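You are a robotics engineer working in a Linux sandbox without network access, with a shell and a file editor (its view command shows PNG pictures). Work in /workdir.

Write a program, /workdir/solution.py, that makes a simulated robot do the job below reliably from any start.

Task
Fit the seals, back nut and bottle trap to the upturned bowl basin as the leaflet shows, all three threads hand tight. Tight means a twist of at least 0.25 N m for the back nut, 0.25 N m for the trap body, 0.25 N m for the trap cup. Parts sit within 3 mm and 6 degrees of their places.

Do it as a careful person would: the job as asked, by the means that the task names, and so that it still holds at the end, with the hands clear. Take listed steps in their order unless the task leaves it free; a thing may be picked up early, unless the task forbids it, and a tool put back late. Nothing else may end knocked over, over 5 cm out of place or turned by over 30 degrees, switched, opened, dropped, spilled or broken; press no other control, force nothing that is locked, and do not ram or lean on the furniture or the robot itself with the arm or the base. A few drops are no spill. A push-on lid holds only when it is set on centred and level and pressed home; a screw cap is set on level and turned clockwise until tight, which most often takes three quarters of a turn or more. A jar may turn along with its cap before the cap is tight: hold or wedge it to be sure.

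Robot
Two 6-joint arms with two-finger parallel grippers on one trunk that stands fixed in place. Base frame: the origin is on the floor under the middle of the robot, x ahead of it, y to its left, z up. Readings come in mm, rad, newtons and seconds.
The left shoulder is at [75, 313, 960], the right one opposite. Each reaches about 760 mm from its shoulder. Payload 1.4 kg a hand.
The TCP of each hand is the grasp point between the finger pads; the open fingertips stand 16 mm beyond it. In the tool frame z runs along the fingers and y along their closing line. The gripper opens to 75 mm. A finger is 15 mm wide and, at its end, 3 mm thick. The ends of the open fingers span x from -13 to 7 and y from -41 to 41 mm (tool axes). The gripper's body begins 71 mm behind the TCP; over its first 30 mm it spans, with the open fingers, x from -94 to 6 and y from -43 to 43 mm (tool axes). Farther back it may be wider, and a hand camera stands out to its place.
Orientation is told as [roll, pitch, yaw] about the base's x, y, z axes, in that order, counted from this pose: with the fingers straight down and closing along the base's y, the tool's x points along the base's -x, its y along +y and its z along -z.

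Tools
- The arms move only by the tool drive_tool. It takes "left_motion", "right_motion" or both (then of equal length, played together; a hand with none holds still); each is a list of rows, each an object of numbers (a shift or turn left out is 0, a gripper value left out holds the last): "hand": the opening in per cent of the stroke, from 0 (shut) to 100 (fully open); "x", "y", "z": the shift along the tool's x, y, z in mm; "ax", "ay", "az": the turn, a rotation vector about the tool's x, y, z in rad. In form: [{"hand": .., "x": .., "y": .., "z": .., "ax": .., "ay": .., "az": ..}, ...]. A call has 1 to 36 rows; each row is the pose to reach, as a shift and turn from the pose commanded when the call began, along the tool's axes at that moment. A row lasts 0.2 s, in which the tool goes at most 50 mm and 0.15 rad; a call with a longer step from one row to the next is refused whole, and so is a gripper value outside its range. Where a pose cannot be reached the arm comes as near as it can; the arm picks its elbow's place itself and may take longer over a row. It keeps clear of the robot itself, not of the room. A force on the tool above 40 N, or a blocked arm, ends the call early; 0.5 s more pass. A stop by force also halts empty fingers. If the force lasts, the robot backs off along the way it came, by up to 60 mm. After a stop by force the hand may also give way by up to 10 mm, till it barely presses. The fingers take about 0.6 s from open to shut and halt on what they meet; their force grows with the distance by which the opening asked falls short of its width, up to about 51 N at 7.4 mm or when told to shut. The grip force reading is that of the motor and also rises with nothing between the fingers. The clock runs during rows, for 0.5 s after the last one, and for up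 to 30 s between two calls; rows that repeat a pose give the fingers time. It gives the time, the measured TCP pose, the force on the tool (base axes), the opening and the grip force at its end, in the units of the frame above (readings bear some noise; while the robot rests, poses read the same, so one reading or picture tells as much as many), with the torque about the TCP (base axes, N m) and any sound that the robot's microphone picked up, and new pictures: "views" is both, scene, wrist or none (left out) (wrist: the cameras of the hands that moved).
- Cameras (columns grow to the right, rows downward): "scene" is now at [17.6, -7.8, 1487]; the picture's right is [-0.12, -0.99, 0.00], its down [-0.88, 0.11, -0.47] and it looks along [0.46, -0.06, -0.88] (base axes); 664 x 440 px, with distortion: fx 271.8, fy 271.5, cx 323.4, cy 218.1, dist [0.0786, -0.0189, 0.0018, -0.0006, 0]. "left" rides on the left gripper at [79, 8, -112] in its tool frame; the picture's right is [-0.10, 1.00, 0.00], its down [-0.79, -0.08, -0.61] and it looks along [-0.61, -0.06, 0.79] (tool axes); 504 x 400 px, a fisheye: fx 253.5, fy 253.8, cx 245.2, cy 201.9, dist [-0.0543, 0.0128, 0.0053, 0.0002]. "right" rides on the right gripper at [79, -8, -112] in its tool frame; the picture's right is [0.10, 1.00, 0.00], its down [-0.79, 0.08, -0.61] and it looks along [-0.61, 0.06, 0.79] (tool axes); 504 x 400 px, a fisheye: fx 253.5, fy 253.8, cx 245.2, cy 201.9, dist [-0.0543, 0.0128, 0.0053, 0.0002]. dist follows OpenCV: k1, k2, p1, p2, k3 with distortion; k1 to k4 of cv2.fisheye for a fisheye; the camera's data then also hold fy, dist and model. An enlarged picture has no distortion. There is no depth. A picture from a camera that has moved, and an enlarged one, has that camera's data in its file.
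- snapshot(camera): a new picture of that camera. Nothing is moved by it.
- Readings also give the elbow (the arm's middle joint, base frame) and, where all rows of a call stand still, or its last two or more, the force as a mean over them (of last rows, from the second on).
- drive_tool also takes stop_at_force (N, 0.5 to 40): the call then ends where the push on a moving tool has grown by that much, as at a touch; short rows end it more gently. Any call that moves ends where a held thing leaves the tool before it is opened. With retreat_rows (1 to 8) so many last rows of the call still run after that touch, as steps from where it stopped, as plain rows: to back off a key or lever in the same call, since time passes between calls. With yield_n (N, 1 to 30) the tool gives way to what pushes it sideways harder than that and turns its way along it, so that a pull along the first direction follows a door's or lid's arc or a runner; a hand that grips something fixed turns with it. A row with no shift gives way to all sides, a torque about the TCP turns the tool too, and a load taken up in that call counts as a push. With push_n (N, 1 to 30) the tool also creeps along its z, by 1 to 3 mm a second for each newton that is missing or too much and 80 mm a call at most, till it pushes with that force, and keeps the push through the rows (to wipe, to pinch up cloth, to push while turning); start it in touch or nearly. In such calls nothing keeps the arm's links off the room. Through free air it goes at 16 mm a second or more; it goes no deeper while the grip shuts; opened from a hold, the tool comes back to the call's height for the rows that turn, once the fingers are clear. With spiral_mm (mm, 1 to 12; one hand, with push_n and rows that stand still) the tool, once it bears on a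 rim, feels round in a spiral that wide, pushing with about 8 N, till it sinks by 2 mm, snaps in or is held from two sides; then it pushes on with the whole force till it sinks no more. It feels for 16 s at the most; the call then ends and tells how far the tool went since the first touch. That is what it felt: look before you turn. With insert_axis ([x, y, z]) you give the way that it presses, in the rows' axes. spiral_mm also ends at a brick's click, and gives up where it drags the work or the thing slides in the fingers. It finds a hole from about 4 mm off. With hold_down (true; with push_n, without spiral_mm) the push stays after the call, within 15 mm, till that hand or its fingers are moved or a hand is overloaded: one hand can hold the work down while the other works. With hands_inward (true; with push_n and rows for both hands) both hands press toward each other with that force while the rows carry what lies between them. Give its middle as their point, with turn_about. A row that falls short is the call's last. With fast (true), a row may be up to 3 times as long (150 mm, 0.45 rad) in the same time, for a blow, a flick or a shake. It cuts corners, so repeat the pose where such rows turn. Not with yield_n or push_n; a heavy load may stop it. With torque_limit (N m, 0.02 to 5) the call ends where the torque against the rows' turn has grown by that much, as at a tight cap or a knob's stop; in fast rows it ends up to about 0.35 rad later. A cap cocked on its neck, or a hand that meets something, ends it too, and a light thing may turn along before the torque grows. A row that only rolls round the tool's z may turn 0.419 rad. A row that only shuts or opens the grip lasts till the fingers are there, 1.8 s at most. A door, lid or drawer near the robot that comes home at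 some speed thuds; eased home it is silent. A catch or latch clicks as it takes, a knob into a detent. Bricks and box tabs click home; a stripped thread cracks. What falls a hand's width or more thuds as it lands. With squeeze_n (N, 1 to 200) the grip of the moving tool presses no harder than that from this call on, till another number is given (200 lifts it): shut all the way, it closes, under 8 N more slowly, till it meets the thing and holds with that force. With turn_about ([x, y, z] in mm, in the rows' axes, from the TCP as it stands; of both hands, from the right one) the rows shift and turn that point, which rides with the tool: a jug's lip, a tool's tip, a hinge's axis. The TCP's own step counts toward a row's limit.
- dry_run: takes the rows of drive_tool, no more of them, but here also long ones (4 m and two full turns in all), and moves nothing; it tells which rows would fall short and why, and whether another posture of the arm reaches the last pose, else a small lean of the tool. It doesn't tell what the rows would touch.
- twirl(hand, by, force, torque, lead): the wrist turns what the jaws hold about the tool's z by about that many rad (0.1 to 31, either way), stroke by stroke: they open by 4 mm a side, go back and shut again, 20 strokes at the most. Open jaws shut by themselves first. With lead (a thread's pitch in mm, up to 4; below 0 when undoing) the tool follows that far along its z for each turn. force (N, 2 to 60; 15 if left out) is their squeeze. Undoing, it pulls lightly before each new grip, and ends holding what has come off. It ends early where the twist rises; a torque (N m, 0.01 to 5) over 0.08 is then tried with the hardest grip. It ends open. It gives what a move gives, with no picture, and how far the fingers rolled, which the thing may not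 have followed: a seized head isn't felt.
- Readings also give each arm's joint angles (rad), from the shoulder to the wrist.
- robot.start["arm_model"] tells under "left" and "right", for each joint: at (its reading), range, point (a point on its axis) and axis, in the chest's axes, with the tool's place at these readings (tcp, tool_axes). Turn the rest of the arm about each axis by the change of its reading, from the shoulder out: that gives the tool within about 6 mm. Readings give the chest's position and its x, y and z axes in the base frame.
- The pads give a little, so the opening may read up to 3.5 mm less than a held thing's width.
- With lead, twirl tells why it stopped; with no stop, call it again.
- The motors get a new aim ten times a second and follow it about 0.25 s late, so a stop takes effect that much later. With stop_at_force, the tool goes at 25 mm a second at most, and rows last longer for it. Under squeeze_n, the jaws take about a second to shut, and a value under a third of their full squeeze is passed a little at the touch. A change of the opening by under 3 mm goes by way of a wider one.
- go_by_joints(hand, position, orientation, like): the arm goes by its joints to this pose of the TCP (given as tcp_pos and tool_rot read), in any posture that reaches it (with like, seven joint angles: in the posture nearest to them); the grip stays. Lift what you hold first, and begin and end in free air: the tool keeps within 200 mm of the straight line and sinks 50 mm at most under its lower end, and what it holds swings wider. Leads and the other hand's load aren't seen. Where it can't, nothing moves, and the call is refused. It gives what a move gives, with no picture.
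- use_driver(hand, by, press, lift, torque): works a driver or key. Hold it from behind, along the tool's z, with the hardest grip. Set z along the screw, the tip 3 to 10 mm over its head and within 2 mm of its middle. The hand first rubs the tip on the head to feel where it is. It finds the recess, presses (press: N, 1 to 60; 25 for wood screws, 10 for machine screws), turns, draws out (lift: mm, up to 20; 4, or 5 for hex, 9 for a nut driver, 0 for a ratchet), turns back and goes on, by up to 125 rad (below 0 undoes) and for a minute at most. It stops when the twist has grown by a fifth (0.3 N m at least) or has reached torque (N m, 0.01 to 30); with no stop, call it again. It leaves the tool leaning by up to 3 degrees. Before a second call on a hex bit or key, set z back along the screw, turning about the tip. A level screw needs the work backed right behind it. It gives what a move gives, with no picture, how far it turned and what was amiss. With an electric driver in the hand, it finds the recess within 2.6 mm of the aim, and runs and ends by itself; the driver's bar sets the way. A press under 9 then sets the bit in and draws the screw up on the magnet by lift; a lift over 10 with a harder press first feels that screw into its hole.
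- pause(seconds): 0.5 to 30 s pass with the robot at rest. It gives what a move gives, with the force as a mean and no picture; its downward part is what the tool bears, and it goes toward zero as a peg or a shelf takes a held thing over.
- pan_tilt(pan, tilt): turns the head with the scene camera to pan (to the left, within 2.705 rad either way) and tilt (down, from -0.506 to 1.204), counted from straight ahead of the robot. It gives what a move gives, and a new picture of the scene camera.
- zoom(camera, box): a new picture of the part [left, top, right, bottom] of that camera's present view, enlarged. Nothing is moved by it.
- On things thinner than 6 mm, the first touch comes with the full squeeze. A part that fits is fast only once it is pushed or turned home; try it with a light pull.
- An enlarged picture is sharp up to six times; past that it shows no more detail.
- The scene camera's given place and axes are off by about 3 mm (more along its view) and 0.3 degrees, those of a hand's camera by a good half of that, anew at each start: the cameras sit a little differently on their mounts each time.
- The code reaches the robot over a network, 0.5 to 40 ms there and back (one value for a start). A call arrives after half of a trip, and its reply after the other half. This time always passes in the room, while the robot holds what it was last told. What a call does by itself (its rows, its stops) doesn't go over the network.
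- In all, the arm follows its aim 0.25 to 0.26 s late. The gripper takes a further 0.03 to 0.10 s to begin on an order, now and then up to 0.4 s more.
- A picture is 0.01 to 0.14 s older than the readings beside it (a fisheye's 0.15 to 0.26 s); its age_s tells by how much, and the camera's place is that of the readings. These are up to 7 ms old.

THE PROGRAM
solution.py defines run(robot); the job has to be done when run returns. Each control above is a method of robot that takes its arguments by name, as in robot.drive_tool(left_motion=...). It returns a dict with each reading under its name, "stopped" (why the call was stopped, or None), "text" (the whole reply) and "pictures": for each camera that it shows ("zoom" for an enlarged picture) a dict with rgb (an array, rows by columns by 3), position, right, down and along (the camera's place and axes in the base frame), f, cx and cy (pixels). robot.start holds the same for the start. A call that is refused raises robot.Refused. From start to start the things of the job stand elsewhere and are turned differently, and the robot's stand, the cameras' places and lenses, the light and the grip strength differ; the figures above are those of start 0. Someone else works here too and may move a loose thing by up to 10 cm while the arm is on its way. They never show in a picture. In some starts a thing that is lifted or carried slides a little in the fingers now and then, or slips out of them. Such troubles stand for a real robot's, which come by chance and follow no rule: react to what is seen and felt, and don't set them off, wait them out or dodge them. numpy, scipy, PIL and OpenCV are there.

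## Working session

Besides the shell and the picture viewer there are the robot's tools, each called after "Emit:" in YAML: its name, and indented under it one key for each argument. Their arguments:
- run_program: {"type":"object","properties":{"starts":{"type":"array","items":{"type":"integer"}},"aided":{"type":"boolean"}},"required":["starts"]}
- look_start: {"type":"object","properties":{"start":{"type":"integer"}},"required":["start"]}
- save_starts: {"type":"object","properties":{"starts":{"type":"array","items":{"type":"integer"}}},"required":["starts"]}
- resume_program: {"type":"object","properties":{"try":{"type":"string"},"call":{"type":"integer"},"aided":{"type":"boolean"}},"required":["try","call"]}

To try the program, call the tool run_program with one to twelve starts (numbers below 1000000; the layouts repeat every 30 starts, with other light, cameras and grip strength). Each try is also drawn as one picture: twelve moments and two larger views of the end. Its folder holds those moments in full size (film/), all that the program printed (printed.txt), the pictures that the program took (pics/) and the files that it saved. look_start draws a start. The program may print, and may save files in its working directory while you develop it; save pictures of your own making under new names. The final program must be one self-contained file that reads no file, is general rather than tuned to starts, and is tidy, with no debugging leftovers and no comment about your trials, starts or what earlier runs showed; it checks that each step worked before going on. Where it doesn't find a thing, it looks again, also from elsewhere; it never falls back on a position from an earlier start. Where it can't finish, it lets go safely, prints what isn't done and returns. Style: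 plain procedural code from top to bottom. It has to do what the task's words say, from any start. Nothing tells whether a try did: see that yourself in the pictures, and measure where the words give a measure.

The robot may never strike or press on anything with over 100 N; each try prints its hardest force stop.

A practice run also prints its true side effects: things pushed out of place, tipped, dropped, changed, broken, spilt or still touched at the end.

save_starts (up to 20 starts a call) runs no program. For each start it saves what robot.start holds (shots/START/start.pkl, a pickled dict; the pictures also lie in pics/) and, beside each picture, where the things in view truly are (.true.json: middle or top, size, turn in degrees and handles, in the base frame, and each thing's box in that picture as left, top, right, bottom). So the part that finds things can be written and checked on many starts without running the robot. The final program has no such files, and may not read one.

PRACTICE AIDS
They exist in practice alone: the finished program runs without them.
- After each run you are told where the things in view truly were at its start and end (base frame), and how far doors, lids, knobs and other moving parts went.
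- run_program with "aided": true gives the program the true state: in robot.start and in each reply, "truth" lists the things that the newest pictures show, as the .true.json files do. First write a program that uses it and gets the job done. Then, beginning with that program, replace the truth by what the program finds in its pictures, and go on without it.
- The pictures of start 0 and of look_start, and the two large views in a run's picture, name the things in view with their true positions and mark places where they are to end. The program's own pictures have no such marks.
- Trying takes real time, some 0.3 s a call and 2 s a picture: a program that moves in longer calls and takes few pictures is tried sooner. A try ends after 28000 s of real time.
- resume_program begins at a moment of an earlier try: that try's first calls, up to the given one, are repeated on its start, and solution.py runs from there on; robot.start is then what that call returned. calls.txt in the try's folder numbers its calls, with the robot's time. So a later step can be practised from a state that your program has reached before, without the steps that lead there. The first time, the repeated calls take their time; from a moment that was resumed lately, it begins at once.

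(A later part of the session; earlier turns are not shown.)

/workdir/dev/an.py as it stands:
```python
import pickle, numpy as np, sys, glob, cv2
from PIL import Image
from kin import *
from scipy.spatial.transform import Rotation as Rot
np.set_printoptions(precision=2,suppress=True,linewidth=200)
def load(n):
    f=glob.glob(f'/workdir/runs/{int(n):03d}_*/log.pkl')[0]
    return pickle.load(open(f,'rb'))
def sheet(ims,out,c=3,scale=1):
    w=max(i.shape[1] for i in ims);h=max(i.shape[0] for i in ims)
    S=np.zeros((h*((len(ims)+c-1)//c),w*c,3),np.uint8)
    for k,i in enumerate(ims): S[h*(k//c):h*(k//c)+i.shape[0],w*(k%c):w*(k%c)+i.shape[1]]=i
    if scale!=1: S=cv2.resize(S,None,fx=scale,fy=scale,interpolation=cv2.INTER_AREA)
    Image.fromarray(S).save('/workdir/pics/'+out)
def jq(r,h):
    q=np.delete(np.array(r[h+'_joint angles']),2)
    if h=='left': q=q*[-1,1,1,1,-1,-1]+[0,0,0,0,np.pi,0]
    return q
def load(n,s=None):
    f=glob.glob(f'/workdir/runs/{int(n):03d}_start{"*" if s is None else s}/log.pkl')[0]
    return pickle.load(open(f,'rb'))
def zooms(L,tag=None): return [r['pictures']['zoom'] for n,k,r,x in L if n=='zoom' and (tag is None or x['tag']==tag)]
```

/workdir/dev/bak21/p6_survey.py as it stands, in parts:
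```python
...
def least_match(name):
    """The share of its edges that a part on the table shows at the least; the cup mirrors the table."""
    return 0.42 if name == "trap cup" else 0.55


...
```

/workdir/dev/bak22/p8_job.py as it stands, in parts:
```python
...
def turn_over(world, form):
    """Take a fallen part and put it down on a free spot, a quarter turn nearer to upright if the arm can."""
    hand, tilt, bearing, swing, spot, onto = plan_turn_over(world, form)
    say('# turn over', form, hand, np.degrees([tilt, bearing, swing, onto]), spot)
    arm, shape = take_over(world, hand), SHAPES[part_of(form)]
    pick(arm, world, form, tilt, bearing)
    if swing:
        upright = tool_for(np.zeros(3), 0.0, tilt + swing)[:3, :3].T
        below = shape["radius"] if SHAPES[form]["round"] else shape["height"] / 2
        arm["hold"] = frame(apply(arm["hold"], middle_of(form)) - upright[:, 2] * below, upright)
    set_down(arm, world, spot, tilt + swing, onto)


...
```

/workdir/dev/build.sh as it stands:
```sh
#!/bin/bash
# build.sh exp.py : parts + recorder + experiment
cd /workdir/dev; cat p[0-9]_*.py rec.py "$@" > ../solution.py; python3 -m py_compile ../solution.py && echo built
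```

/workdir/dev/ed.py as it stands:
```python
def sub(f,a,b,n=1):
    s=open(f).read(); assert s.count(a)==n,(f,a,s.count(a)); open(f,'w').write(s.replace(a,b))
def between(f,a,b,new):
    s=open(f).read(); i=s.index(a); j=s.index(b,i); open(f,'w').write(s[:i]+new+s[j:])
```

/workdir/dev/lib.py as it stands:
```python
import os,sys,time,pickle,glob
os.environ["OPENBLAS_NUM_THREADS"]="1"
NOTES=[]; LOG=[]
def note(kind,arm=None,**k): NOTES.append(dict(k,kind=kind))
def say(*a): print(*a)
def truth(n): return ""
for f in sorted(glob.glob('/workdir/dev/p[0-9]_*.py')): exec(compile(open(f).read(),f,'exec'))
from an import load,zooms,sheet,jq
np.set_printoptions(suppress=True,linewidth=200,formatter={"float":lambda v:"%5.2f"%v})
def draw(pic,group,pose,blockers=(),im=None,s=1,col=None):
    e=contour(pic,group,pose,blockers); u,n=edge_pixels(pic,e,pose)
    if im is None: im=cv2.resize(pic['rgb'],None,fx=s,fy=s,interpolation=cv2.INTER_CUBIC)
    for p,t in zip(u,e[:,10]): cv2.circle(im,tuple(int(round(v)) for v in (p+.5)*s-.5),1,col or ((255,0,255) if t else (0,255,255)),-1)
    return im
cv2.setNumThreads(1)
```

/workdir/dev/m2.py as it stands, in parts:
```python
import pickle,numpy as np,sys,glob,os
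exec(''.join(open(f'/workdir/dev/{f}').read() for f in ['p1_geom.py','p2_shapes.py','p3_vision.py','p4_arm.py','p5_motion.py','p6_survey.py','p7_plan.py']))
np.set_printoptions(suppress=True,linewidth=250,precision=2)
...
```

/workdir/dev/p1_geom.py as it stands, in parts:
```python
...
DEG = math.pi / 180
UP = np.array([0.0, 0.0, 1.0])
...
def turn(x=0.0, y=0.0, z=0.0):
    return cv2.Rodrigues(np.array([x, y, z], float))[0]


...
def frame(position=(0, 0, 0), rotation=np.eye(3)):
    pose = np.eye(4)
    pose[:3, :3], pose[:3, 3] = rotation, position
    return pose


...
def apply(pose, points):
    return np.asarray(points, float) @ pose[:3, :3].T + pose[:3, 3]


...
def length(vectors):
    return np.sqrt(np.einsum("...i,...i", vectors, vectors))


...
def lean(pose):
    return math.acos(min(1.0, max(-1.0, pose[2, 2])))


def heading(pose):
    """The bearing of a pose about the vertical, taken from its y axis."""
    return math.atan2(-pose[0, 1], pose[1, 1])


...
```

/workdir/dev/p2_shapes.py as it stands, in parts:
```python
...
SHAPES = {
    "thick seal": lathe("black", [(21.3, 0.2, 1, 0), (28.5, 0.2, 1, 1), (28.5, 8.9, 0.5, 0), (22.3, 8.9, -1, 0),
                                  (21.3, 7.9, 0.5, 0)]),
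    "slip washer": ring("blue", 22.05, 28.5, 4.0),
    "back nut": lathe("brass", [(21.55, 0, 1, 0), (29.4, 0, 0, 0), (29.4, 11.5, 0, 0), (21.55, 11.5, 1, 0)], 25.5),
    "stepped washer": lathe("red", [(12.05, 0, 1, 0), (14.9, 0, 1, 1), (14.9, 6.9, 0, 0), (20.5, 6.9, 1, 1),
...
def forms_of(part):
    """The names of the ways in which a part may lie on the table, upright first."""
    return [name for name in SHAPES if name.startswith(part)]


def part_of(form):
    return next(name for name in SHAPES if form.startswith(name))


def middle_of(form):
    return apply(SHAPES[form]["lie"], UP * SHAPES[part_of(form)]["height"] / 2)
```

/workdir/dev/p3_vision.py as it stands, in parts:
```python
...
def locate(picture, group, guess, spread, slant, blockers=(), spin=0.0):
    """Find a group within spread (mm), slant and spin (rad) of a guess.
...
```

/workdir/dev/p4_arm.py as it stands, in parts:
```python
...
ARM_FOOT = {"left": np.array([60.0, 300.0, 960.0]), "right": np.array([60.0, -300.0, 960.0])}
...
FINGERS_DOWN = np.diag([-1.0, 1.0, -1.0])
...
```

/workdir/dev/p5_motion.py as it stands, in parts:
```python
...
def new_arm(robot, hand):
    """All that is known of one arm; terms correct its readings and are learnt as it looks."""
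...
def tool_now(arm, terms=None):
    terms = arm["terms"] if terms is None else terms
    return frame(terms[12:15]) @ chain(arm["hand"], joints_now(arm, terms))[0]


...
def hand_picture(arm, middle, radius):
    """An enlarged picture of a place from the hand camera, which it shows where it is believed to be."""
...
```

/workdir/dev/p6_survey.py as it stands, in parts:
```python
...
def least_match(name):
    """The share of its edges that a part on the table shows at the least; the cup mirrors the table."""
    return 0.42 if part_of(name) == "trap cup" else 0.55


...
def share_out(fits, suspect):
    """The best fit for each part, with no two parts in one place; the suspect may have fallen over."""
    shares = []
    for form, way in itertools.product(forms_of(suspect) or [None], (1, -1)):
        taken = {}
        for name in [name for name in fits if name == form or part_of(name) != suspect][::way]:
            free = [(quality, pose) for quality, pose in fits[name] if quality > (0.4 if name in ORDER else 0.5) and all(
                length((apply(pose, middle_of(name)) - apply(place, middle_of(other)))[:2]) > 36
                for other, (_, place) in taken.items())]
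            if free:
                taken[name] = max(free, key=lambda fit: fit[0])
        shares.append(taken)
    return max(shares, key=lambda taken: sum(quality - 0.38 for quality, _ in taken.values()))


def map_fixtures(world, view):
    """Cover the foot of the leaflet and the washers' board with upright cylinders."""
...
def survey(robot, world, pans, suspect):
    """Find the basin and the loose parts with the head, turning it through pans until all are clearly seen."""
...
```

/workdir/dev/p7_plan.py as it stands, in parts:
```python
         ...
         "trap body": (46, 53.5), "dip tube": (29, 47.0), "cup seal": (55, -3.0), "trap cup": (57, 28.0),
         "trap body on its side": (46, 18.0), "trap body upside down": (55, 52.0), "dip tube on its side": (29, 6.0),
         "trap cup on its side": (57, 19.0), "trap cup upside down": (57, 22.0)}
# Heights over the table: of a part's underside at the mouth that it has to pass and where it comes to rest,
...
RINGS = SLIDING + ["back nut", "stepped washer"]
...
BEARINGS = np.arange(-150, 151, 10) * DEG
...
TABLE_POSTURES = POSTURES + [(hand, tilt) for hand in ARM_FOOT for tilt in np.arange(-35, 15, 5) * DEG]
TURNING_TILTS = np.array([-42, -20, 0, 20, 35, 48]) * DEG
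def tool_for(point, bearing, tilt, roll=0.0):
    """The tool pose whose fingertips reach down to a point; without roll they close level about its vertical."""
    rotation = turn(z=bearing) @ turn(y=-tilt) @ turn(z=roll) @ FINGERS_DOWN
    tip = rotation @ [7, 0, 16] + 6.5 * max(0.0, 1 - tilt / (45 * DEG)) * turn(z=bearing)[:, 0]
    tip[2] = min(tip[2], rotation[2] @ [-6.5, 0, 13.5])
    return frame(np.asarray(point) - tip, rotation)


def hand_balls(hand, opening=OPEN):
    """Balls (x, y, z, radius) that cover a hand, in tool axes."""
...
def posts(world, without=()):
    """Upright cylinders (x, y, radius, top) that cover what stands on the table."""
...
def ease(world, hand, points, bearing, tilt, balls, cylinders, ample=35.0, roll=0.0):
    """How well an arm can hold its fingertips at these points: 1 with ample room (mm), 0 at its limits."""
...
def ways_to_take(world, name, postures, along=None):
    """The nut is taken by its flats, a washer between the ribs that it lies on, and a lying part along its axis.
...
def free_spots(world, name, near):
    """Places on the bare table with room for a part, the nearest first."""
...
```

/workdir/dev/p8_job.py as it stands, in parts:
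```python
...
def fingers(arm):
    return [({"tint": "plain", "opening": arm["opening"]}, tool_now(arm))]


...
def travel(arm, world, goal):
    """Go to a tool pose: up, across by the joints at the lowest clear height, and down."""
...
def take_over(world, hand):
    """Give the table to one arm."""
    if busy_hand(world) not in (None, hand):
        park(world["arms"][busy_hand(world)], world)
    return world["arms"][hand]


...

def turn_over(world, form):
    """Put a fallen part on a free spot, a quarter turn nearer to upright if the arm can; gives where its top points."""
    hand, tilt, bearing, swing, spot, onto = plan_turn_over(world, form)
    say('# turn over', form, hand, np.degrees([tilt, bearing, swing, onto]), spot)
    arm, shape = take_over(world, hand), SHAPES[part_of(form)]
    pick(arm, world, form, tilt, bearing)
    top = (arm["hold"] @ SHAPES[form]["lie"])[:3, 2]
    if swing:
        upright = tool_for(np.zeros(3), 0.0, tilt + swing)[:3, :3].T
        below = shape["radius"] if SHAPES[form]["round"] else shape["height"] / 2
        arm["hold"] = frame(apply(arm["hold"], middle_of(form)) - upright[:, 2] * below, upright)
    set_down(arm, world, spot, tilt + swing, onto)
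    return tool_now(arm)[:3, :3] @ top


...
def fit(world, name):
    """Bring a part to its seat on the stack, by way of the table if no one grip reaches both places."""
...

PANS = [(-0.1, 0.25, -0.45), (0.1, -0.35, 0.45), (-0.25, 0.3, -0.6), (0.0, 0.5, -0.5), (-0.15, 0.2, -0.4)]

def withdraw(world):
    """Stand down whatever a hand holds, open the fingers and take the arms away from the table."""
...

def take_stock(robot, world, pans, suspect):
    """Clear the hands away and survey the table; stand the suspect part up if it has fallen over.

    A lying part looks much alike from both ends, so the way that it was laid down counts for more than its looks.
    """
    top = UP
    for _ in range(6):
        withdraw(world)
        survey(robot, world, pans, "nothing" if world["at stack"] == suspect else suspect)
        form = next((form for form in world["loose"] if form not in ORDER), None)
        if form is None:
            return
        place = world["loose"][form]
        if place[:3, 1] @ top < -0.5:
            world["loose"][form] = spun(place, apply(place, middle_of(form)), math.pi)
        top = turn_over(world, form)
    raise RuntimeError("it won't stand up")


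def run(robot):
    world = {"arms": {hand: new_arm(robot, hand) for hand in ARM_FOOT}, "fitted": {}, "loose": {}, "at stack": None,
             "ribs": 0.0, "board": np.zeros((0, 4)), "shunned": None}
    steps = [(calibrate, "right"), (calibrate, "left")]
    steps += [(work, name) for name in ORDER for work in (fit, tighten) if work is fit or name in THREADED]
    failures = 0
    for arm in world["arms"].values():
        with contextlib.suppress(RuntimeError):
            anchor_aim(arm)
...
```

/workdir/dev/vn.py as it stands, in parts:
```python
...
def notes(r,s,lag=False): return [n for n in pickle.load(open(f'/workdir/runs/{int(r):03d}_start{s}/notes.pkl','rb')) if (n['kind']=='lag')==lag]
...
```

Emit:
run_program:
  starts: [317,361,366,371,379,384]
  aided: true

```text
start 317: the program ran to its end; ended at 647 s after 254 calls; force stops 0; side effects: none; picture: runs/035_start317/film.png
truly, at the start (base frame, mm): thick seal middle [763.0, 285.0, 729.0], turned 71.0 degrees; slip washer middle [464.0, 325.0, 742.0], turned -98.0 degrees; stepped washer middle [454.0, 251.0, 745.0], turned -98.0 degrees; dip tube middle [502.0, -290.0, 756.0], turned 68.0 degrees; cup seal middle [443.0, 177.0, 742.0], turned -98.0 degrees; back nut middle [590.0, 196.0, 731.0], turned -63.0 degrees; trap body middle [409.0, -412.0, 758.0], turned -105.0 degrees; trap cup middle [588.0, -274.0, 751.0], turned -66.0 degrees; bowl basin middle [535.0, -50.0, 782.0], turned -90.0 degrees; washer board middle [454.0, 251.0, 732.0], turned -98.0 degrees
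truly, at the end (base frame, mm): thick seal middle [763.0, 285.0, 729.0], turned 71.0 degrees; slip washer middle [464.0, 325.0, 742.0], turned -98.0 degrees; stepped washer middle [454.0, 251.0, 745.0], turned -98.0 degrees; dip tube middle [506.0, -286.0, 756.0], turned 67.0 degrees; cup seal middle [443.0, 177.0, 742.0], turned -98.0 degrees; back nut middle [590.0, 196.0, 731.0], turned -63.0 degrees; trap body middle [383.0, -454.0, 758.0], turned -143.0 degrees; trap cup middle [380.0, -243.0, 751.0], turned 106.0 degrees; washer board middle [454.0, 251.0, 732.0], turned -98.0 degrees

start 361: the program ran to its end; ended at 708 s after 240 calls; force stops 0; side effects: none; picture: runs/035_start361/film.png
truly, at the start (base frame, mm): thick seal middle [693.0, 251.0, 729.0], turned 141.0 degrees; slip washer middle [438.0, 249.0, 742.0], turned -80.0 degrees; stepped washer middle [451.0, 175.0, 745.0], turned -80.0 degrees; dip tube middle [648.0, -455.0, 756.0], turned -11.0 degrees; cup seal middle [464.0, 102.0, 742.0], turned -80.0 degrees; back nut middle [355.0, -138.0, 731.0], turned -86.0 degrees; trap body middle [461.0, -448.0, 758.0], turned 115.0 degrees; trap cup middle [578.0, -390.0, 751.0], turned -117.0 degrees; washer board middle [451.0, 175.0, 732.0], turned -80.0 degrees
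truly, at the end (base frame, mm): thick seal middle [693.0, 251.0, 729.0], turned 141.0 degrees; slip washer middle [438.0, 249.0, 742.0], turned -80.0 degrees; stepped washer middle [451.0, 175.0, 745.0], turned -80.0 degrees; dip tube middle [648.0, -455.0, 756.0], turned -11.0 degrees; cup seal middle [464.0, 102.0, 742.0], turned -80.0 degrees; back nut middle [355.0, -138.0, 731.0], turned -86.0 degrees; trap body middle [349.0, -449.0, 758.0], turned 58.0 degrees; trap cup middle [514.0, -305.0, 751.0], turned -17.0 degrees

start 366: the program ran to its end; ended at 273 s after 99 calls; force stops 0; side effects: none; picture: runs/035_start366/film.png
truly, at the start (base frame, mm): thick seal middle [647.0, 118.0, 729.0], turned 129.0 degrees; slip washer middle [467.0, 194.0, 742.0], turned -93.0 degrees; stepped washer middle [463.0, 119.0, 745.0], turned -93.0 degrees; dip tube middle [437.0, -342.0, 756.0], turned -98.0 degrees; cup seal middle [459.0, 45.0, 742.0], turned -93.0 degrees; back nut middle [562.0, 218.0, 731.0], turned 82.0 degrees; trap body middle [428.0, -545.0, 758.0], turned -10.0 degrees; trap cup middle [678.0, -361.0, 751.0], turned 64.0 degrees; washer board middle [463.0, 119.0, 732.0], turned -93.0 degrees
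truly, at the end (base frame, mm): thick seal middle [647.0, 118.0, 729.0], turned 129.0 degrees; slip washer middle [467.0, 194.0, 742.0], turned -93.0 degrees; stepped washer middle [463.0, 119.0, 745.0], turned -93.0 degrees; dip tube middle [437.0, -342.0, 756.0], turned -98.0 degrees; cup seal middle [459.0, 45.0, 742.0], turned -93.0 degrees; back nut middle [562.0, 218.0, 731.0], turned 82.0 degrees; trap body middle [428.0, -545.0, 758.0], turned -10.0 degrees; trap cup middle [421.0, -104.0, 754.0], turned -160.0 degrees

start 371: the program ran to its end; ended at 243 s after 85 calls; force stops 0; side effects: wt cup on the floor; picture: runs/035_start371/film.png
truly, at the start (base frame, mm): thick seal middle [541.0, 290.0, 729.0], turned 5.0 degrees; slip washer middle [423.0, 129.0, 742.0], turned -84.0 degrees; stepped washer middle [430.0, 54.0, 745.0], turned -84.0 degrees; dip tube middle [459.0, -481.0, 756.0], turned 158.0 degrees; cup seal middle [437.0, -20.0, 742.0], turned -84.0 degrees; back nut middle [677.0, 207.0, 731.0], turned 101.0 degrees; trap body middle [524.0, -373.0, 758.0], turned -111.0 degrees; trap cup middle [622.0, -389.0, 751.0], turned 131.0 degrees; bowl basin middle [535.0, -200.0, 782.0], turned -90.0 degrees; washer board middle [430.0, 54.0, 732.0], turned -84.0 degrees
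truly, at the end (base frame, mm): thick seal middle [541.0, 290.0, 729.0], turned 5.0 degrees; slip washer middle [423.0, 129.0, 742.0], turned -84.0 degrees; stepped washer middle [430.0, 54.0, 745.0], turned -84.0 degrees; dip tube middle [459.0, -481.0, 756.0], turned 158.0 degrees; cup seal middle [437.0, -20.0, 742.0], turned -84.0 degrees; back nut middle [677.0, 207.0, 731.0], turned 101.0 degrees; trap body middle [526.0, -373.0, 758.0], turned -111.0 degrees; trap cup middle [961.0, 691.0, 29.0], turned -120.0 degrees

start 379: the program ran to its end; ended at 473 s after 156 calls; force stops 0; side effects: none; picture: runs/035_start379/film.png
truly, at the start (base frame, mm): thick seal middle [665.0, 129.0, 729.0], turned -163.0 degrees; slip washer middle [508.0, 212.0, 742.0], turned -96.0 degrees; stepped washer middle [501.0, 137.0, 745.0], turned -96.0 degrees; dip tube middle [654.0, -325.0, 756.0], turned -148.0 degrees; cup seal middle [494.0, 63.0, 742.0], turned -96.0 degrees; back nut middle [355.0, -16.0, 731.0], turned 150.0 degrees; trap body middle [546.0, -368.0, 758.0], turned -51.0 degrees; trap cup middle [594.0, -539.0, 751.0], turned -151.0 degrees; bowl basin middle [535.0, -150.0, 782.0], turned -90.0 degrees
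truly, at the end (base frame, mm): thick seal middle [665.0, 129.0, 729.0], turned -163.0 degrees; slip washer middle [508.0, 212.0, 742.0], turned -96.0 degrees; stepped washer middle [501.0, 137.0, 745.0], turned -96.0 degrees; dip tube middle [654.0, -325.0, 756.0], turned -148.0 degrees; cup seal middle [494.0, 63.0, 742.0], turned -96.0 degrees; back nut middle [355.0, -16.0, 731.0], turned 150.0 degrees; trap body middle [675.0, -541.0, 751.0], turned -7.0 degrees; trap cup middle [382.0, -315.0, 751.0], turned 73.0 degrees

start 384: the program ran to its end; ended at 557 s after 208 calls; force stops 0; side effects: none; picture: runs/035_start384/film.png
truly, at the start (base frame, mm): thick seal middle [639.0, 74.0, 729.0], turned 6.0 degrees; slip washer middle [395.0, 280.0, 742.0], turned -72.0 degrees; stepped washer middle [418.0, 209.0, 745.0], turned -72.0 degrees; dip tube middle [680.0, -308.0, 756.0], turned -86.0 degrees; cup seal middle [441.0, 138.0, 742.0], turned -72.0 degrees; back nut middle [545.0, 132.0, 731.0], turned -12.0 degrees; trap body middle [423.0, -328.0, 758.0], turned -140.0 degrees; trap cup middle [459.0, -477.0, 751.0], turned -65.0 degrees; washer board middle [418.0, 209.0, 732.0], turned -72.0 degrees; bowl basin middle [535.0, -100.0, 782.0], turned -90.0 degrees
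truly, at the end (base frame, mm): thick seal middle [639.0, 74.0, 729.0], turned 6.0 degrees; slip washer middle [395.0, 280.0, 742.0], turned -72.0 degrees; stepped washer middle [418.0, 209.0, 745.0], turned -72.0 degrees; dip tube middle [680.0, -308.0, 756.0], turned -86.0 degrees; cup seal middle [441.0, 138.0, 742.0], turned -72.0 degrees; back nut middle [545.0, 132.0, 731.0], turned -12.0 degrees; trap body middle [423.0, -328.0, 758.0], turned -140.0 degrees; trap cup middle [410.0, -572.0, 754.0], turned 101.0 degrees; washer board middle [418.0, 209.0, 732.0], turned -72.0 degrees
```

```bash
cd /workdir/runs; for d in 035_*; do echo == $d; grep -E "##|# turn|FAR|STOP" $d/trace.txt | cut -c1-170; tail -1 $d/trace.txt; done
```

```text
== 035_start317
77s c35 n8 ## dropped trap cup [555.00 -420.00 722.53] 93.98 80.95 T[539.0, -443.0] z0 yaw126 tilt180
87s c49 n10 # turn over trap cup upside down right [48.00 20.00 -90.00 -50.00] [380.00 -175.00 722.53]
166s c81 n15 # turn over trap cup on its side right [48.00 -53.60 -90.00 70.00] [380.00 -280.00 722.51]
252s c114 n20 ## result trap cup True T[379.0, -274.0] z0 yaw154 tilt0
309s c128 n23 ## dropped trap body [520.00 -385.00 722.56] 94.39 60.04 T[491.0, -341.0] z-11 yaw133 tilt90
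319s c141 n25 # turn over trap body on its side right [0.00 61.28 0.00 50.00] [380.00 -455.00 722.56]
364s c146 n27   FAR [-0.11 -0.11 -42.81] [-0.01 4.23 2.05 -5.84 -0.00 -0.02]
367s c148 n27   FAR [0.35 0.02 -42.52] [0.00 4.35 1.76 -5.66 -0.00 0.00]
368s c149 n27 ## FAILED trap body the arm is held up T[490.0, -341.0] z-10 yaw133 tilt90
378s c162 n29 # turn over trap body on its side right [48.00 43.99 -90.00 50.00] [380.00 -455.00 722.52]
471s c193 n34 ## result trap body True T[383.0, -454.0] z0 yaw-143 tilt0
532s c208 n37 ## dropped trap cup [555.00 -385.00 722.49] 93.23 77.86 T[571.0, -240.0] z-7 yaw162 tilt90
544s c221 n39 # turn over trap cup on its side right [48.00 57.79 -90.00 -60.00] [380.00 -245.00 722.49]
619s c252 n44 ## result trap cup True T[380.0, -243.0] z0 yaw106 tilt0
cpu 279
== 035_start361
78s c35 n7 ## dropped trap cup [520.00 -560.00 728.26] 109.84 66.92 T[542.0, -464.0] z0 yaw-22 tilt180
91s c49 n9 # turn over trap cup upside down right [20.00 -20.00 0.00 -60.00] [345.00 -280.00 728.60]
181s c78 n15 # turn over trap cup upside down right [48.00 60.00 -90.00 50.00] [345.00 -385.00 728.59]
280s c112 n20 # turn over trap cup on its side right [48.00 48.36 -90.00 -60.00] [345.00 -280.00 728.58]
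382s c145 n25 ## result trap cup True T[363.0, -283.0] z0 yaw-122 tilt0
456s c159 n28 ## dropped trap body [590.00 -385.00 728.57] 107.53 73.04 T[418.0, -501.0] z-11 yaw81 tilt90
466s c173 n30 # turn over trap body on its side right [48.00 -8.71 -90.00 40.00] [345.00 -455.00 728.60]
574s c206 n35 ## result trap body True T[349.0, -449.0] z0 yaw58 tilt0
657s c222 n38 ## dropped trap cup [520.00 -350.00 728.58] 98.26 59.32 T[514.0, -305.0] z0 yaw-17 tilt180
669s c238 n40 ## result trap cup True T[514.0, -305.0] z0 yaw-17 tilt180
cpu 380
== 035_start366
78s c38 n7 ## dropped trap cup [520.00 -420.00 724.61] 125.42 61.54 T[508.0, -311.0] z0 yaw145 tilt180
90s c51 n9 # turn over trap cup upside down right [48.00 10.00 -90.00 110.00] [415.00 -105.00 723.89]
188s c86 n14 ## FAILED trap cup it has fallen over, and neither arm can stand it up T[421.0, -104.0] z-11 yaw-160 tilt90
233s c97 n16 ## FAILED trap cup it has fallen over, and neither arm can stand it up T[421.0, -104.0] z-11 yaw-160 tilt90
cpu 148
== 035_start371
82s c38 n7 ## dropped trap cup [380.00 -385.00 719.85] 85.81 80.87 T[330.0, -461.0] z-11 yaw-40 tilt90
92s c53 n9 # turn over trap cup on its side right [-42.00 50.13 90.00 -70.00] [345.00 -315.00 720.14]
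178s c64 n13 STOP stopped in row 11 (right hand): the held thing left the tool; the commanded pose is now the measured one []
178s c65 n13 ## FAILED trap cup stopped in row 11 (right hand): the held thing left the tool; the commanded pose is now the measured one T[289.0, -290.0] z-9 yaw-43 tilt1
190s c78 n15 # turn over trap cup on its side right [48.00 10.67 -90.00 -70.00] [345.00 -315.00 719.80]
234s c80 n16 ## FAILED trap cup it isn't where it lay T[961.0, 691.0] z-733 yaw-120 tilt90
cpu 129
== 035_start379
82s c35 n7 ## dropped trap cup [520.00 -490.00 720.99] 94.85 68.69 T[465.0, -555.0] z0 yaw-178 tilt180
92s c48 n9 # turn over trap cup upside down right [48.00 -30.00 -90.00 -60.00] [345.00 -210.00 720.69]
185s c81 n14 # turn over trap cup on its side right [-42.00 117.20 90.00 -80.00] [380.00 -315.00 720.66]
287s c114 n19 ## result trap cup True T[382.0, -315.0] z0 yaw73 tilt0
362s c129 n22 ## dropped trap body [520.00 -455.00 720.68] 120.76 74.46 T[675.0, -541.0] z-11 yaw-7 tilt90
374s c143 n24 ## FAILED trap body it has fallen over, and neither arm can stand it up T[675.0, -541.0] z-11 yaw-7 tilt90
426s c154 n26 ## FAILED trap body it has fallen over, and neither arm can stand it up T[675.0, -541.0] z-11 yaw-7 tilt90
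cpu 262
== 035_start384
76s c35 n7 ## dropped trap cup [555.00 -350.00 721.28] 108.57 74.21 T[517.0, -459.0] z0 yaw113 tilt180
87s c47 n9 # turn over trap cup upside down right [48.00 -20.00 -90.00 -120.00] [345.00 -560.00 721.14]
170s c80 n14 # turn over trap cup on its side right [48.00 -119.94 -90.00 -110.00] [450.00 -490.00 721.23]
238s c91 n17 STOP stopped in row 10 (right hand): the held thing left the tool; the commanded pose is now the measured one []
238s c92 n17 ## FAILED trap cup stopped in row 10 (right hand): the held thing left the tool; the commanded pose is now the measured one T[315.0, -501.0] z-12 yaw-149 til
249s c106 n19 # turn over trap cup on its side right [48.00 -59.05 0.00 -110.00] [450.00 -490.00 721.21]
334s c137 n24 # turn over trap cup on its side right [-42.00 240.29 90.00 -120.00] [345.00 -560.00 721.15]
418s c169 n29 # turn over trap cup on its side right [48.00 24.44 -90.00 -110.00] [450.00 -490.00 721.20]
506s c201 n35 # turn over trap cup on its side right [48.00 -110.36 -90.00 -120.00] [345.00 -560.00 721.20]
547s c203 n36 ## FAILED trap cup it isn't where it lay T[410.0, -572.0] z-11 yaw101 tilt90
cpu 255
```

```bash
cd /workdir/runs; grep survey 035_start361/trace.txt | sed -E 's/survey (\S+) .*\|/\1/' | tail -3; grep -h survey 035_*/trace.txt | grep -o "{'trap cup'.*" | awk '{print $3,$9,$14}' | tr '\n' ';'; echo; sed -n '/c80 n14 # turn/,$p' 035_start384/trace.txt | grep -v -E "stack|travel" | sed -E 's/survey (\S+) .*(trap cup[^;]*)[;|].*/survey \2/' | cut -c1-170 | head -70
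```

```text
466s c173 n30 0.10 {'trap body': 0.52, 'trap body on its side': 0.76, 'trap body upside down': 0.67}
574s c205 n35 0.10 {'trap body': 0.81, 'trap body on its side': 0.57, 'trap body upside down': 0.66}
669s c237 n40 0.10 {'trap cup': 0.64, 'trap cup on its side': 0.57, 'trap cup upside down': 0.63}
0.64, 0.74, 0.74};0.59, 0.62, 0.53};0.66, 0.61, 0.52};0.5, 0.63, 0.52};0.64, 0.62, 0.51};0.56, 0.63, 0.7};0.66, 0.61, 0.76};0.52, 0.64, 0.53};0.62, 0.55, 0.55};0.64, 0.57, 0.63};0.61, 0.6, 0.7};0.55, 0.79, 0.5};0.54, 0.8, 0.5};0.57, 0.66, 0.57};0.56, 0.62, 0.55};0.56, 0.67, 0.74};0.53, 0.59, 0.45};0.61, 0.59, 0.49};0.61, 0.65, 0.72};0.64, 0.64, 0.57};0.59, 0.58, 0.47};0.6, 0.63, 0.52};0.54, 0.58, 0.6};0.54, 0.69, 0.56};
170s c80 n14 # turn over trap cup on its side right [48.00 -119.94 -90.00 -110.00] [450.00 -490.00 721.23]
221s c82 n15   part trap cup on its side [-1.74 -6.42 -0.60] [0.03 -0.02 -0.56] 0.78 None
224s c84 n16   part trap cup on its side [0.44 -0.52 0.34] [0.41 -0.21 0.85] 0.83 None
232s c88 n16   grip 55.60 50.90
234s c90 n17   held [0.38 -0.03 -0.35] [-0.02 -0.59 -0.01] 0.98 55.60
238s c91 n17 STOP stopped in row 10 (right hand): the held thing left the tool; the commanded pose is now the measured one []
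238s c92 n17 ## FAILED trap cup stopped in row 10 (right hand): the held thing left the tool; the commanded pose is now the measured one T[315.0, -501.0] z-12 yaw-149 til
249s c106 n19 survey trap cup on its side 318 -502 h-149 q0.58 
249s c106 n19 # turn over trap cup on its side right [48.00 -59.05 0.00 -110.00] [450.00 -490.00 721.21]
291s c108 n20   part trap cup on its side [-0.05 -5.57 1.18] [-0.11 -0.08 0.53] 0.79 None
294s c110 n21   part trap cup on its side [-0.31 0.06 0.53] [-0.52 -0.33 -0.18] 0.82 None
300s c113 n21   grip 56.00 51.10
303s c115 n22   held [0.81 -0.16 1.28] [-0.06 -0.90 0.04] 0.97 55.80
313s c117 n22     sink 0.00 21.18 12.91
315s c118 n22     sink 0.00 12.91 3.61
317s c119 n22     sink 0.00 3.61 -0.69
319s c120 n22     sink 1.00 -0.69 0.10
322s c123 n22   set down [450.00 -490.00 721.21] [460.94 -492.78 721.35] None
334s c137 n24 survey trap cup on its side 468 -490 h159 q0.63 
334s c137 n24 # turn over trap cup on its side right [-42.00 240.29 90.00 -120.00] [345.00 -560.00 721.15]
375s c139 n25   part trap cup on its side [-3.71 -1.33 -1.02] [-0.15 0.05 0.80] 0.77 None
378s c141 n26   part trap cup on its side [-0.31 -0.63 0.65] [-0.10 0.03 -0.06] 0.79 None
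386s c145 n26   grip 56.20 50.40
388s c147 n27   held [2.34 -0.47 4.18] [1.34 0.88 -1.03] 0.82 56.20
399s c150 n27     sink 0.00 16.91 6.31
402s c151 n27     sink 0.00 6.31 2.76
403s c152 n27     sink 1.00 2.76 3.06
406s c155 n27   set down [345.00 -560.00 721.15] [346.53 -562.28 724.96] None
418s c169 n29 survey trap cup on its side 337 -556 h114 q0.58 
418s c169 n29 # turn over trap cup on its side right [48.00 24.44 -90.00 -110.00] [450.00 -490.00 721.20]
459s c171 n30   part trap cup on its side [8.19 -7.25 -6.69] [0.02 -0.03 -12.00] 0.50 None
462s c173 n31   part trap cup on its side [-0.48 -1.66 2.82] [0.10 -0.59 -8.37] 0.52 None
469s c176 n31   grip 56.20 50.80
471s c178 n32   held [0.47 -1.48 9.40] [-0.20 -0.10 1.01] 0.53 56.20
471s c178 n33   held [-2.47 -3.93 17.94] [-3.16 12.20 3.37] 0.58 56.20
486s c181 n33     sink 0.00 20.28 10.52
488s c182 n33     sink 0.00 10.52 1.14
490s c183 n33     sink 0.00 1.14 -6.02
491s c184 n33     sink 0.00 -6.02 -5.02
492s c185 n33     sink 1.00 -5.02 -4.26
496s c188 n33   set down [450.00 -490.00 721.20] [451.34 -487.67 716.38] None
506s c201 n35 survey trap cup on its side 459 -490 h-20 q0.69
506s c201 n35 # turn over trap cup on its side right [48.00 -110.36 -90.00 -120.00] [345.00 -560.00 721.20]
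547s c203 n36   part trap cup on its side [-19.99 -11.97 12.71] [-0.07 0.01 -5.56] 0.34 None
547s c203 n36 ## FAILED trap cup it isn't where it lay T[410.0, -572.0] z-11 yaw101 tilt90
cpu 255
```

```bash
cd /workdir/dev; cat > h8.py <<'E'
from lib import *
k=0
for f in sorted(glob.glob('/workdir/runs/03[345]_*/notes.pkl')):
    N=pickle.load(open(f,'rb')); L=None
    for i,n in enumerate(N):
        if n['kind']!='part' or not n['name'].startswith('trap cup') or N[i-1]['kind']=='part': continue
        k+=1
        if k%2!=int(sys.argv[1]): continue
        L=L or pickle.load(open(f.replace('notes','log'),'rb'))
        t=next(t for c in range(n['call'],-1,-1) for t in L[c][2].get('truth',[]) if t['name']=='trap cup')
        if length(apply(n['guess'],middle_of(n['name']))[:2]-t['centre'][:2])>30: continue
        foot=apply(n['guess'],middle_of(n['name'])*[1,1,0]); B=[({'tint':'plain','opening':n['opening']},n['tool'])]; out=[]
        for form in forms_of('trap cup'):
            S=SHAPES[form]; qs=[]
            for a in ([0] if S['round'] else np.arange(0,360,60)*DEG):
                g=frame(foot,turn(z=heading(n['guess'])+a))@frame(-middle_of(form)*[1,1,0])
                qs.append(locate(n['pic'],[(S,S['lie'])],g,16,1.5*DEG,B,0 if S['round'] else 30*DEG)[1])
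            out.append(np.array(qs))
        print(t['tilt'],f[14:26],i,n['name'][8:],f"tilt{lean(n['tool']@frame(rotation=FINGERS_DOWN))/DEG:.0f}",*out,flush=True)
E
(timeout 560 python3 h8.py 0 > /tmp/o0 & timeout 560 python3 h8.py 1 > /tmp/o1; wait); sort -n /tmp/o0 /tmp/o1
```

```text
0 033_start301 5  tilt48 [ 0.70] [ 0.45  0.49  0.42  0.42  0.47  0.40] [ 0.50]
0 033_start301 63  tilt47 [ 0.75] [ 0.48  0.38  0.52  0.49  0.51  0.49] [ 0.52]
0 033_start303 5  tilt47 [ 0.78] [ 0.47  0.41  0.49  0.44  0.46  0.47] [ 0.52]
0 033_start317 36  tilt48 [ 0.75] [ 0.40  0.45  0.48  0.50  0.44  0.45] [ 0.59]
0 033_start317 5  tilt47 [ 0.68] [ 0.42  0.35  0.43  0.50  0.39  0.33] [ 0.52]
0 033_start322 5  tilt48 [ 0.71] [ 0.42  0.48  0.41  0.44  0.37  0.40] [ 0.51]
0 034_start299 126  tilt40 [ 0.67] [ 0.40  0.53  0.43  0.39  0.40  0.41] [ 0.49]
0 034_start330 142  tilt35 [ 0.65] [ 0.41  0.47  0.40  0.33  0.41  0.41] [ 0.52]
0 034_start331 124  tilt30 [ 0.72] [ 0.37  0.52  0.41  0.36  0.43  0.39] [ 0.55]
0 034_start332 129  tilt60 [ 0.64] [ 0.50  0.44  0.40  0.52  0.42  0.48] [ 0.56]
0 034_start339 133  tilt30 [ 0.68] [ 0.34  0.50  0.47  0.33  0.45  0.43] [ 0.56]
0 034_start344 146  tilt37 [ 0.63] [ 0.39  0.44  0.49  0.36  0.37  0.40] [ 0.48]
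0 034_start349 131  tilt35 [ 0.67] [ 0.33  0.51  0.42  0.38  0.38  0.38] [ 0.55]
0 034_start351 127  tilt29 [ 0.67] [ 0.34  0.48  0.51  0.38  0.40  0.42] [ 0.53]
0 034_start353 126  tilt30 [ 0.71] [ 0.50  0.51  0.54  0.45  0.45  0.41] [ 0.57]
0 034_start354 147  tilt29 [ 0.66] [ 0.34  0.48  0.39  0.32  0.43  0.44] [ 0.51]
0 034_start356 128  tilt32 [ 0.75] [ 0.47  0.58  0.55  0.44  0.48  0.49] [ 0.61]
0 034_start357 144  tilt37 [ 0.70] [ 0.35  0.44  0.48  0.37  0.39  0.35] [ 0.52]
0 035_start317 35  tilt48 [ 0.74] [ 0.42  0.42  0.42  0.48  0.44  0.47] [ 0.60]
0 035_start317 5  tilt47 [ 0.65] [ 0.41  0.35  0.45  0.53  0.37  0.38] [ 0.54]
0 035_start361 36  tilt48 [ 0.76] [ 0.40  0.52  0.42  0.39  0.53  0.41] [ 0.60]
0 035_start361 5  tilt48 [ 0.74] [ 0.42  0.44  0.42  0.36  0.46  0.40] [ 0.49]
0 035_start366 5  tilt48 [ 0.67] [ 0.41  0.46  0.48  0.38  0.43  0.45] [ 0.52]
0 035_start371 5  tilt48 [ 0.70] [ 0.44  0.48  0.55  0.45  0.50  0.45] [ 0.59]
0 035_start379 5  tilt47 [ 0.72] [ 0.41  0.39  0.45  0.43  0.40  0.42] [ 0.52]
0 035_start384 30  on its side tilt48 [ 0.72] [ 0.50  0.44  0.44  0.38  0.55  0.44] [ 0.58]
0 035_start384 5  tilt48 [ 0.67] [ 0.47  0.39  0.39  0.50  0.37  0.48] [ 0.53]
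90 033_start301 15  on its side tilt48 [ 0.43] [ 0.84  0.51  0.40  0.72  0.45  0.45] [ 0.42]
90 033_start301 19  on its side tilt48 [ 0.42] [ 0.83  0.48  0.39  0.69  0.41  0.42] [ 0.40]
90 033_start301 70  on its side tilt42 [ 0.48] [ 0.76  0.60  0.60  0.68  0.59  0.58] [ 0.45]
90 033_start303 61  on its side tilt48 [ 0.46] [ 0.79  0.49  0.44  0.64  0.48  0.48] [ 0.46]
90 033_start317 101  on its side tilt42 [ 0.50] [ 0.63  0.59  0.59  0.70  0.59  0.60] [ 0.49]
90 033_start317 16  on its side tilt47 [ 0.48] [ 0.83  0.44  0.41  0.66  0.46  0.45] [ 0.41]
90 033_start317 48  on its side tilt41 [ 0.49] [ 0.64  0.60  0.61  0.73  0.52  0.59] [ 0.60]
90 033_start317 58  on its side tilt42 [ 0.48] [ 0.67  0.57  0.57  0.73  0.54  0.58] [ 0.47]
90 033_start317 68  on its side tilt42 [ 0.79] [ 0.70  0.56  0.55  0.84  0.64  0.64] [ 0.53]
90 033_start317 78  on its side tilt42 [ 0.56] [ 0.71  0.57  0.65  0.85  0.68  0.59] [ 0.51]
90 033_start317 91  on its side tilt41 [ 0.54] [ 0.66  0.68  0.58  0.78  0.63  0.62] [ 0.56]
90 035_start317 16  on its side tilt47 [ 0.46] [ 0.83  0.48  0.45  0.73  0.40  0.51] [ 0.45]
90 035_start317 40  on its side tilt48 [ 0.48] [ 0.84  0.46  0.45  0.67  0.38  0.48] [ 0.46]
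90 035_start361 21  on its side tilt48 [ 0.46] [ 0.90  0.49  0.54  0.73  0.39  0.51] [ 0.45]
90 035_start371 10  on its side tilt42 [ 0.52] [ 0.79  0.57  0.51  0.58  0.51  0.56] [ 0.60]
90 035_start379 15  on its side tilt42 [ 0.65] [ 0.88  0.55  0.56  0.65  0.54  0.54] [ 0.48]
90 035_start384 15  on its side tilt48 [ 0.42] [ 0.78  0.44  0.42  0.72  0.50  0.45] [ 0.39]
90 035_start384 20  on its side tilt48 [ 0.38] [ 0.79  0.45  0.45  0.68  0.49  0.46] [ 0.38]
90 035_start384 25  on its side tilt41 [ 0.56] [ 0.77  0.49  0.52  0.62  0.54  0.53] [ 0.39]
178 033_start317 63  upside down tilt48 [ 0.60] [ 0.49  0.53  0.47  0.48  0.51  0.37] [ 0.78]
179 033_start317 53  upside down tilt48 [ 0.62] [ 0.44  0.52  0.51  0.51  0.44  0.48] [ 0.82]
179 033_start317 73  upside down tilt48 [ 0.63] [ 0.45  0.53  0.45  0.43  0.53  0.45] [ 0.78]
180 033_start301 10  upside down tilt48 [ 0.59] [ 0.42  0.50  0.43  0.45  0.48  0.40] [ 0.64]
180 033_start301 78  upside down tilt48 [ 0.59] [ 0.58  0.43  0.53  0.45  0.53  0.47] [ 0.83]
180 033_start303 12  upside down tilt48 [ 0.55] [ 0.40  0.51  0.43  0.47  0.46  0.54] [ 0.81]
180 033_start317 11  upside down tilt48 [ 0.50] [ 0.41  0.41  0.37  0.38  0.40  0.47] [ 0.67]
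180 033_start317 43  upside down tilt47 [ 0.59] [ 0.39  0.48  0.52  0.45  0.49  0.39] [ 0.80]
180 033_start317 86  upside down tilt48 [ 0.63] [ 0.46  0.48  0.50  0.41  0.42  0.50] [ 0.78]
180 033_start317 96  upside down tilt48 [ 0.54] [ 0.44  0.53  0.49  0.45  0.45  0.45] [ 0.81]
180 035_start317 11  upside down tilt48 [ 0.55] [ 0.40  0.44  0.51  0.49  0.55  0.44] [ 0.82]
180 035_start361 10  upside down tilt20 [ 0.67] [ 0.49  0.54  0.46  0.45  0.49  0.46] [ 0.89]
180 035_start361 16  upside down tilt48 [ 0.67] [ 0.46  0.49  0.54  0.52  0.54  0.48] [ 0.84]
180 035_start366 10  upside down tilt47 [ 0.59] [ 0.36  0.40  0.52  0.40  0.38  0.47] [ 0.74]
180 035_start379 10  upside down tilt48 [ 0.57] [ 0.44  0.54  0.42  0.51  0.49  0.40] [ 0.76]
180 035_start384 10  upside down tilt48 [ 0.67] [ 0.40  0.57  0.45  0.53  0.51  0.45] [ 0.80]
```

```bash
cd /workdir/dev; cat > /tmp/ed2.py <<'E'
import sys; sys.path.insert(0,'/workdir/dev')
from ed import *
f='p8_job.py'
sub(f,'''    """Put a fallen part on a free spot, a quarter turn nearer to upright if the arm can; gives where its top points."""''',
'''    """Take a fallen part and put it down on a free spot, a quarter turn nearer to upright if the arm can."""''')
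sub(f,'''    top = (arm["hold"] @ SHAPES[form]["lie"])[:3, 2]
''','')
sub(f,'''    return tool_now(arm)[:3, :3] @ top
''','')
sub(f,'''def turn_over(world, form):''','''def look_closer(world, form):
    """Tell with a hand's camera which way up a part lies; gives the name of that form."""
    takes = ways_to_take(world, form, TABLE_POSTURES)
    hand, tilt = max(takes, key=lambda posture: min(takes[posture][0], 0.4) - 0.25 * abs(posture[1] - 35 * DEG))
    if takes[hand, tilt][0] < 0:
        return form
    arm, place, fits = take_over(world, hand), world["loose"][form], []
    foot = apply(place, middle_of(form) * [1, 1, 0])
    travel(arm, world, tool_for(foot + UP * (SHAPES[form]["height"] + 30), takes[hand, tilt][1], tilt))
    picture = hand_picture(arm, foot + UP * 28, 80)
    for other in forms_of(part_of(form)):
        shape, spin = SHAPES[other], 0.0 if SHAPES[other]["round"] else 30 * DEG
        for angle in np.arange(0, 360, 60) * DEG if spin else [0.0]:
            guess = frame(foot, turn(z=heading(place) + angle)) @ frame(-middle_of(other) * [1, 1, 0])
            fits.append((*locate(picture, [(shape, shape["lie"])], guess, 18, 1.5 * DEG, fingers(arm), spin), other))
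    seen, quality, _, other = max(fits, key=lambda fit: fit[1])
    say('# closer', form, other, np.array([fit[1] for fit in fits]), truth(part_of(form)))
    if quality < least_match(other):
        raise RuntimeError("it isn't where it lay")
    del world["loose"][form]
    world["loose"][other] = frame([*seen[:2, 3], foot[2]], turn(z=heading(seen)))
    return other


def turn_over(world, form):''')
between(f,'def take_stock','def run(','''def take_stock(robot, world, pans, suspect):
    """Clear the hands away and survey the table; stand the suspect part up if it has fallen over."""
    if suspect in RINGS or suspect == world["at stack"]:
        suspect = None
    for _ in range(6):
        withdraw(world)
        survey(robot, world, pans, suspect)
        form = next((form for form in world["loose"] if part_of(form) == suspect), None)
        if form and form not in ("trap body", "dip tube"):
            form = look_closer(world, form)
        if form in (None, suspect):
            return
        turn_over(world, form)
    raise RuntimeError("it won't stand up")


''')
sub('p6_survey.py','''    return 0.42 if part_of(name) == "trap cup" else 0.55''','''    return 0.42 if name == "trap cup" else 0.55''')
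sub('p6_survey.py','''forms_of(suspect) or [None]''','''[name for name in fits if part_of(name) == suspect] or [None]''')
sub('p7_plan.py','"trap cup on its side": (57, 19.0)','"trap cup on its side": (57, 12.0)')
sub('p7_plan.py','"trap body on its side": (46, 18.0)','"trap body on its side": (46, 14.0)')
E
python3 /tmp/ed2.py; cat > h9.py <<'E'
from lib import *
import lib
run='/workdir/runs/035_start366'
L=pickle.load(open(run+'/log.pkl','rb')); N=pickle.load(open(run+'/notes.pkl','rb'))
class R: start=L[0][2]
arms={h:new_arm(R,h) for h in ARM_FOOT}; arms['right']['terms']=[n for n in N if 'terms' in n][-1]['terms']
n=N[14]; basin=frame(N[13]['seen'][:3,3])
w={'arms':arms,'fitted':{},'loose':{k:v[1] for k,v in n['found'].items()},'basin':basin,'view':n['view'],'board':np.zeros((0,4)),'shunned':None,'ribs':0}
map_fixtures(w,w['view']); print(basin[:3,3],{k:(v[:2,3],round(heading(v)/DEG)) for k,v in w['loose'].items()})
form='trap cup on its side'
for side in (1,-1): print({k:np.array([v[0],v[1]/DEG]) for k,v in ways_to_take(w,form,list(itertools.product(['right'],TURNING_TILTS)),[heading(w['loose'][form])+side*90*DEG]).items()}.values())
balls,cyl=hand_balls('right'),posts(w,[form])
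for spot in free_spots(w,form,ARM_FOOT['right'])[:70]:
    pts=[spot+UP*h for h in (15,80)]
    print(spot[:2],'%.2f'%max(min(ease(w,'right',pts,o,s,balls,cyl) for s in TURNING_TILTS[[0,-1]]) for o in BEARINGS),end='; ')
E
python3 h9.py
```

```text
[585.67 -146.49 723.63] {'thick seal': (array([648.87, 122.87]), 0), 'slip washer': (array([468.12, 199.07]), 0), 'back nut': (array([563.70, 222.77]), 22), 'stepped washer': (array([463.97, 123.69]), 0), 'trap body': (array([426.96, -546.20]), 0), 'dip tube': (array([436.63, -338.30]), 0), 'cup seal': (array([459.84, 48.55]), 0), 'trap cup on its side': (array([423.17, -104.55]), -160)}
dict_values([array([-0.40, -87.45]), array([-0.16, -87.45]), array([ 0.18, -61.45]), array([ 0.25, -61.45]), array([ 0.32, -61.45]), array([ 0.24, -53.45])])
dict_values([array([ 0.25, -241.45]), array([ 0.34, -241.45]), array([ 0.38, -241.45]), array([ 0.25, -241.45]), array([ 0.03, -241.45]), array([-0.10, -267.45])])
[415.00 -245.00] -0.14; [415.00 -210.00] -0.39; [415.00 -420.00] -0.55; [415.00 -455.00] -0.73; [450.00 -455.00] -0.51; [485.00 -455.00] -0.39; [520.00 -315.00] -1.00; [520.00 -385.00] -0.24; [520.00 -420.00] -0.12; [520.00 -455.00] -0.03; [555.00 -315.00] -1.00; [555.00 -350.00] -1.00; [520.00 -490.00] -1.00; [555.00 -385.00] -1.00; [555.00 -420.00] -1.00; [520.00 -525.00] -1.00; [555.00 -455.00] -1.00; [555.00 -490.00] -1.00; [590.00 -350.00] -1.00; [590.00 -385.00] -1.00; [590.00 -420.00] -1.00; [555.00 -525.00] -1.00; [590.00 -455.00] -1.00; [555.00 -560.00] -1.00; [590.00 -490.00] -1.00; [625.00 -350.00] -1.00; [625.00 -385.00] -1.00; [590.00 -525.00] -1.00; [555.00 -595.00] -1.00; [625.00 -420.00] -1.00; [625.00 -455.00] -1.00; [590.00 -560.00] -1.00; [555.00 -630.00] -1.00; [625.00 -490.00] -1.00; [660.00 -315.00] -1.00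; [660.00 -350.00] -1.00; [660.00 -385.00] -1.00; [590.00 -595.00] -1.00; [625.00 -525.00] -1.00; [660.00 -420.00] -1.00; [660.00 -455.00] -1.00; [625.00 -560.00] -1.00; [590.00 -630.00] -1.00; [590.00 35.00] -1.00; [660.00 -490.00] -1.00; [695.00 -315.00] -1.00; [695.00 -350.00] -1.00; [625.00 -595.00] -1.00; [695.00 -385.00] -1.00; [660.00 -525.00] -1.00; [695.00 -420.00] -1.00; [590.00 70.00] -1.00; [695.00 -455.00] -1.00; [660.00 -560.00] -1.00; [625.00 -630.00] -1.00; [625.00 35.00] -1.00; [695.00 -490.00] -1.00; [660.00 -595.00] -1.00; [695.00 -525.00] -1.00; [730.00 -385.00] -1.00; [730.00 -420.00] -1.00; [660.00 -630.00] -1.00; [695.00 -560.00] -1.00; [660.00 35.00] -1.00; [730.00 -455.00] -1.00; [730.00 -490.00] -1.00; [695.00 -595.00] -1.00; [695.00  0.00] -1.00; [730.00 -525.00] -1.00; [415.00 315.00] -1.00; 
```

```bash
cd /workdir/dev; python3 - <<'E'
from ed import *
sub('p8_job.py','''PANS = [(-0.1, 0.25, -0.45), (0.1, -0.35, 0.45), (-0.25, 0.3, -0.6), (0.0, 0.5, -0.5), (-0.15, 0.2, -0.4)]''',
'''# Head pans for the survey before each attempt at a step.
PANS = [(-0.1, 0.25, -0.45), (0.1, -0.35, 0.45), (-0.25, 0.3, -0.6), (0.0, 0.5, -0.5), (-0.15, 0.2, -0.4),
        (0.05, -0.3, 0.35), (-0.2, 0.4, -0.55)]''')
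E
./build.sh e13.py
```

```text
built
```

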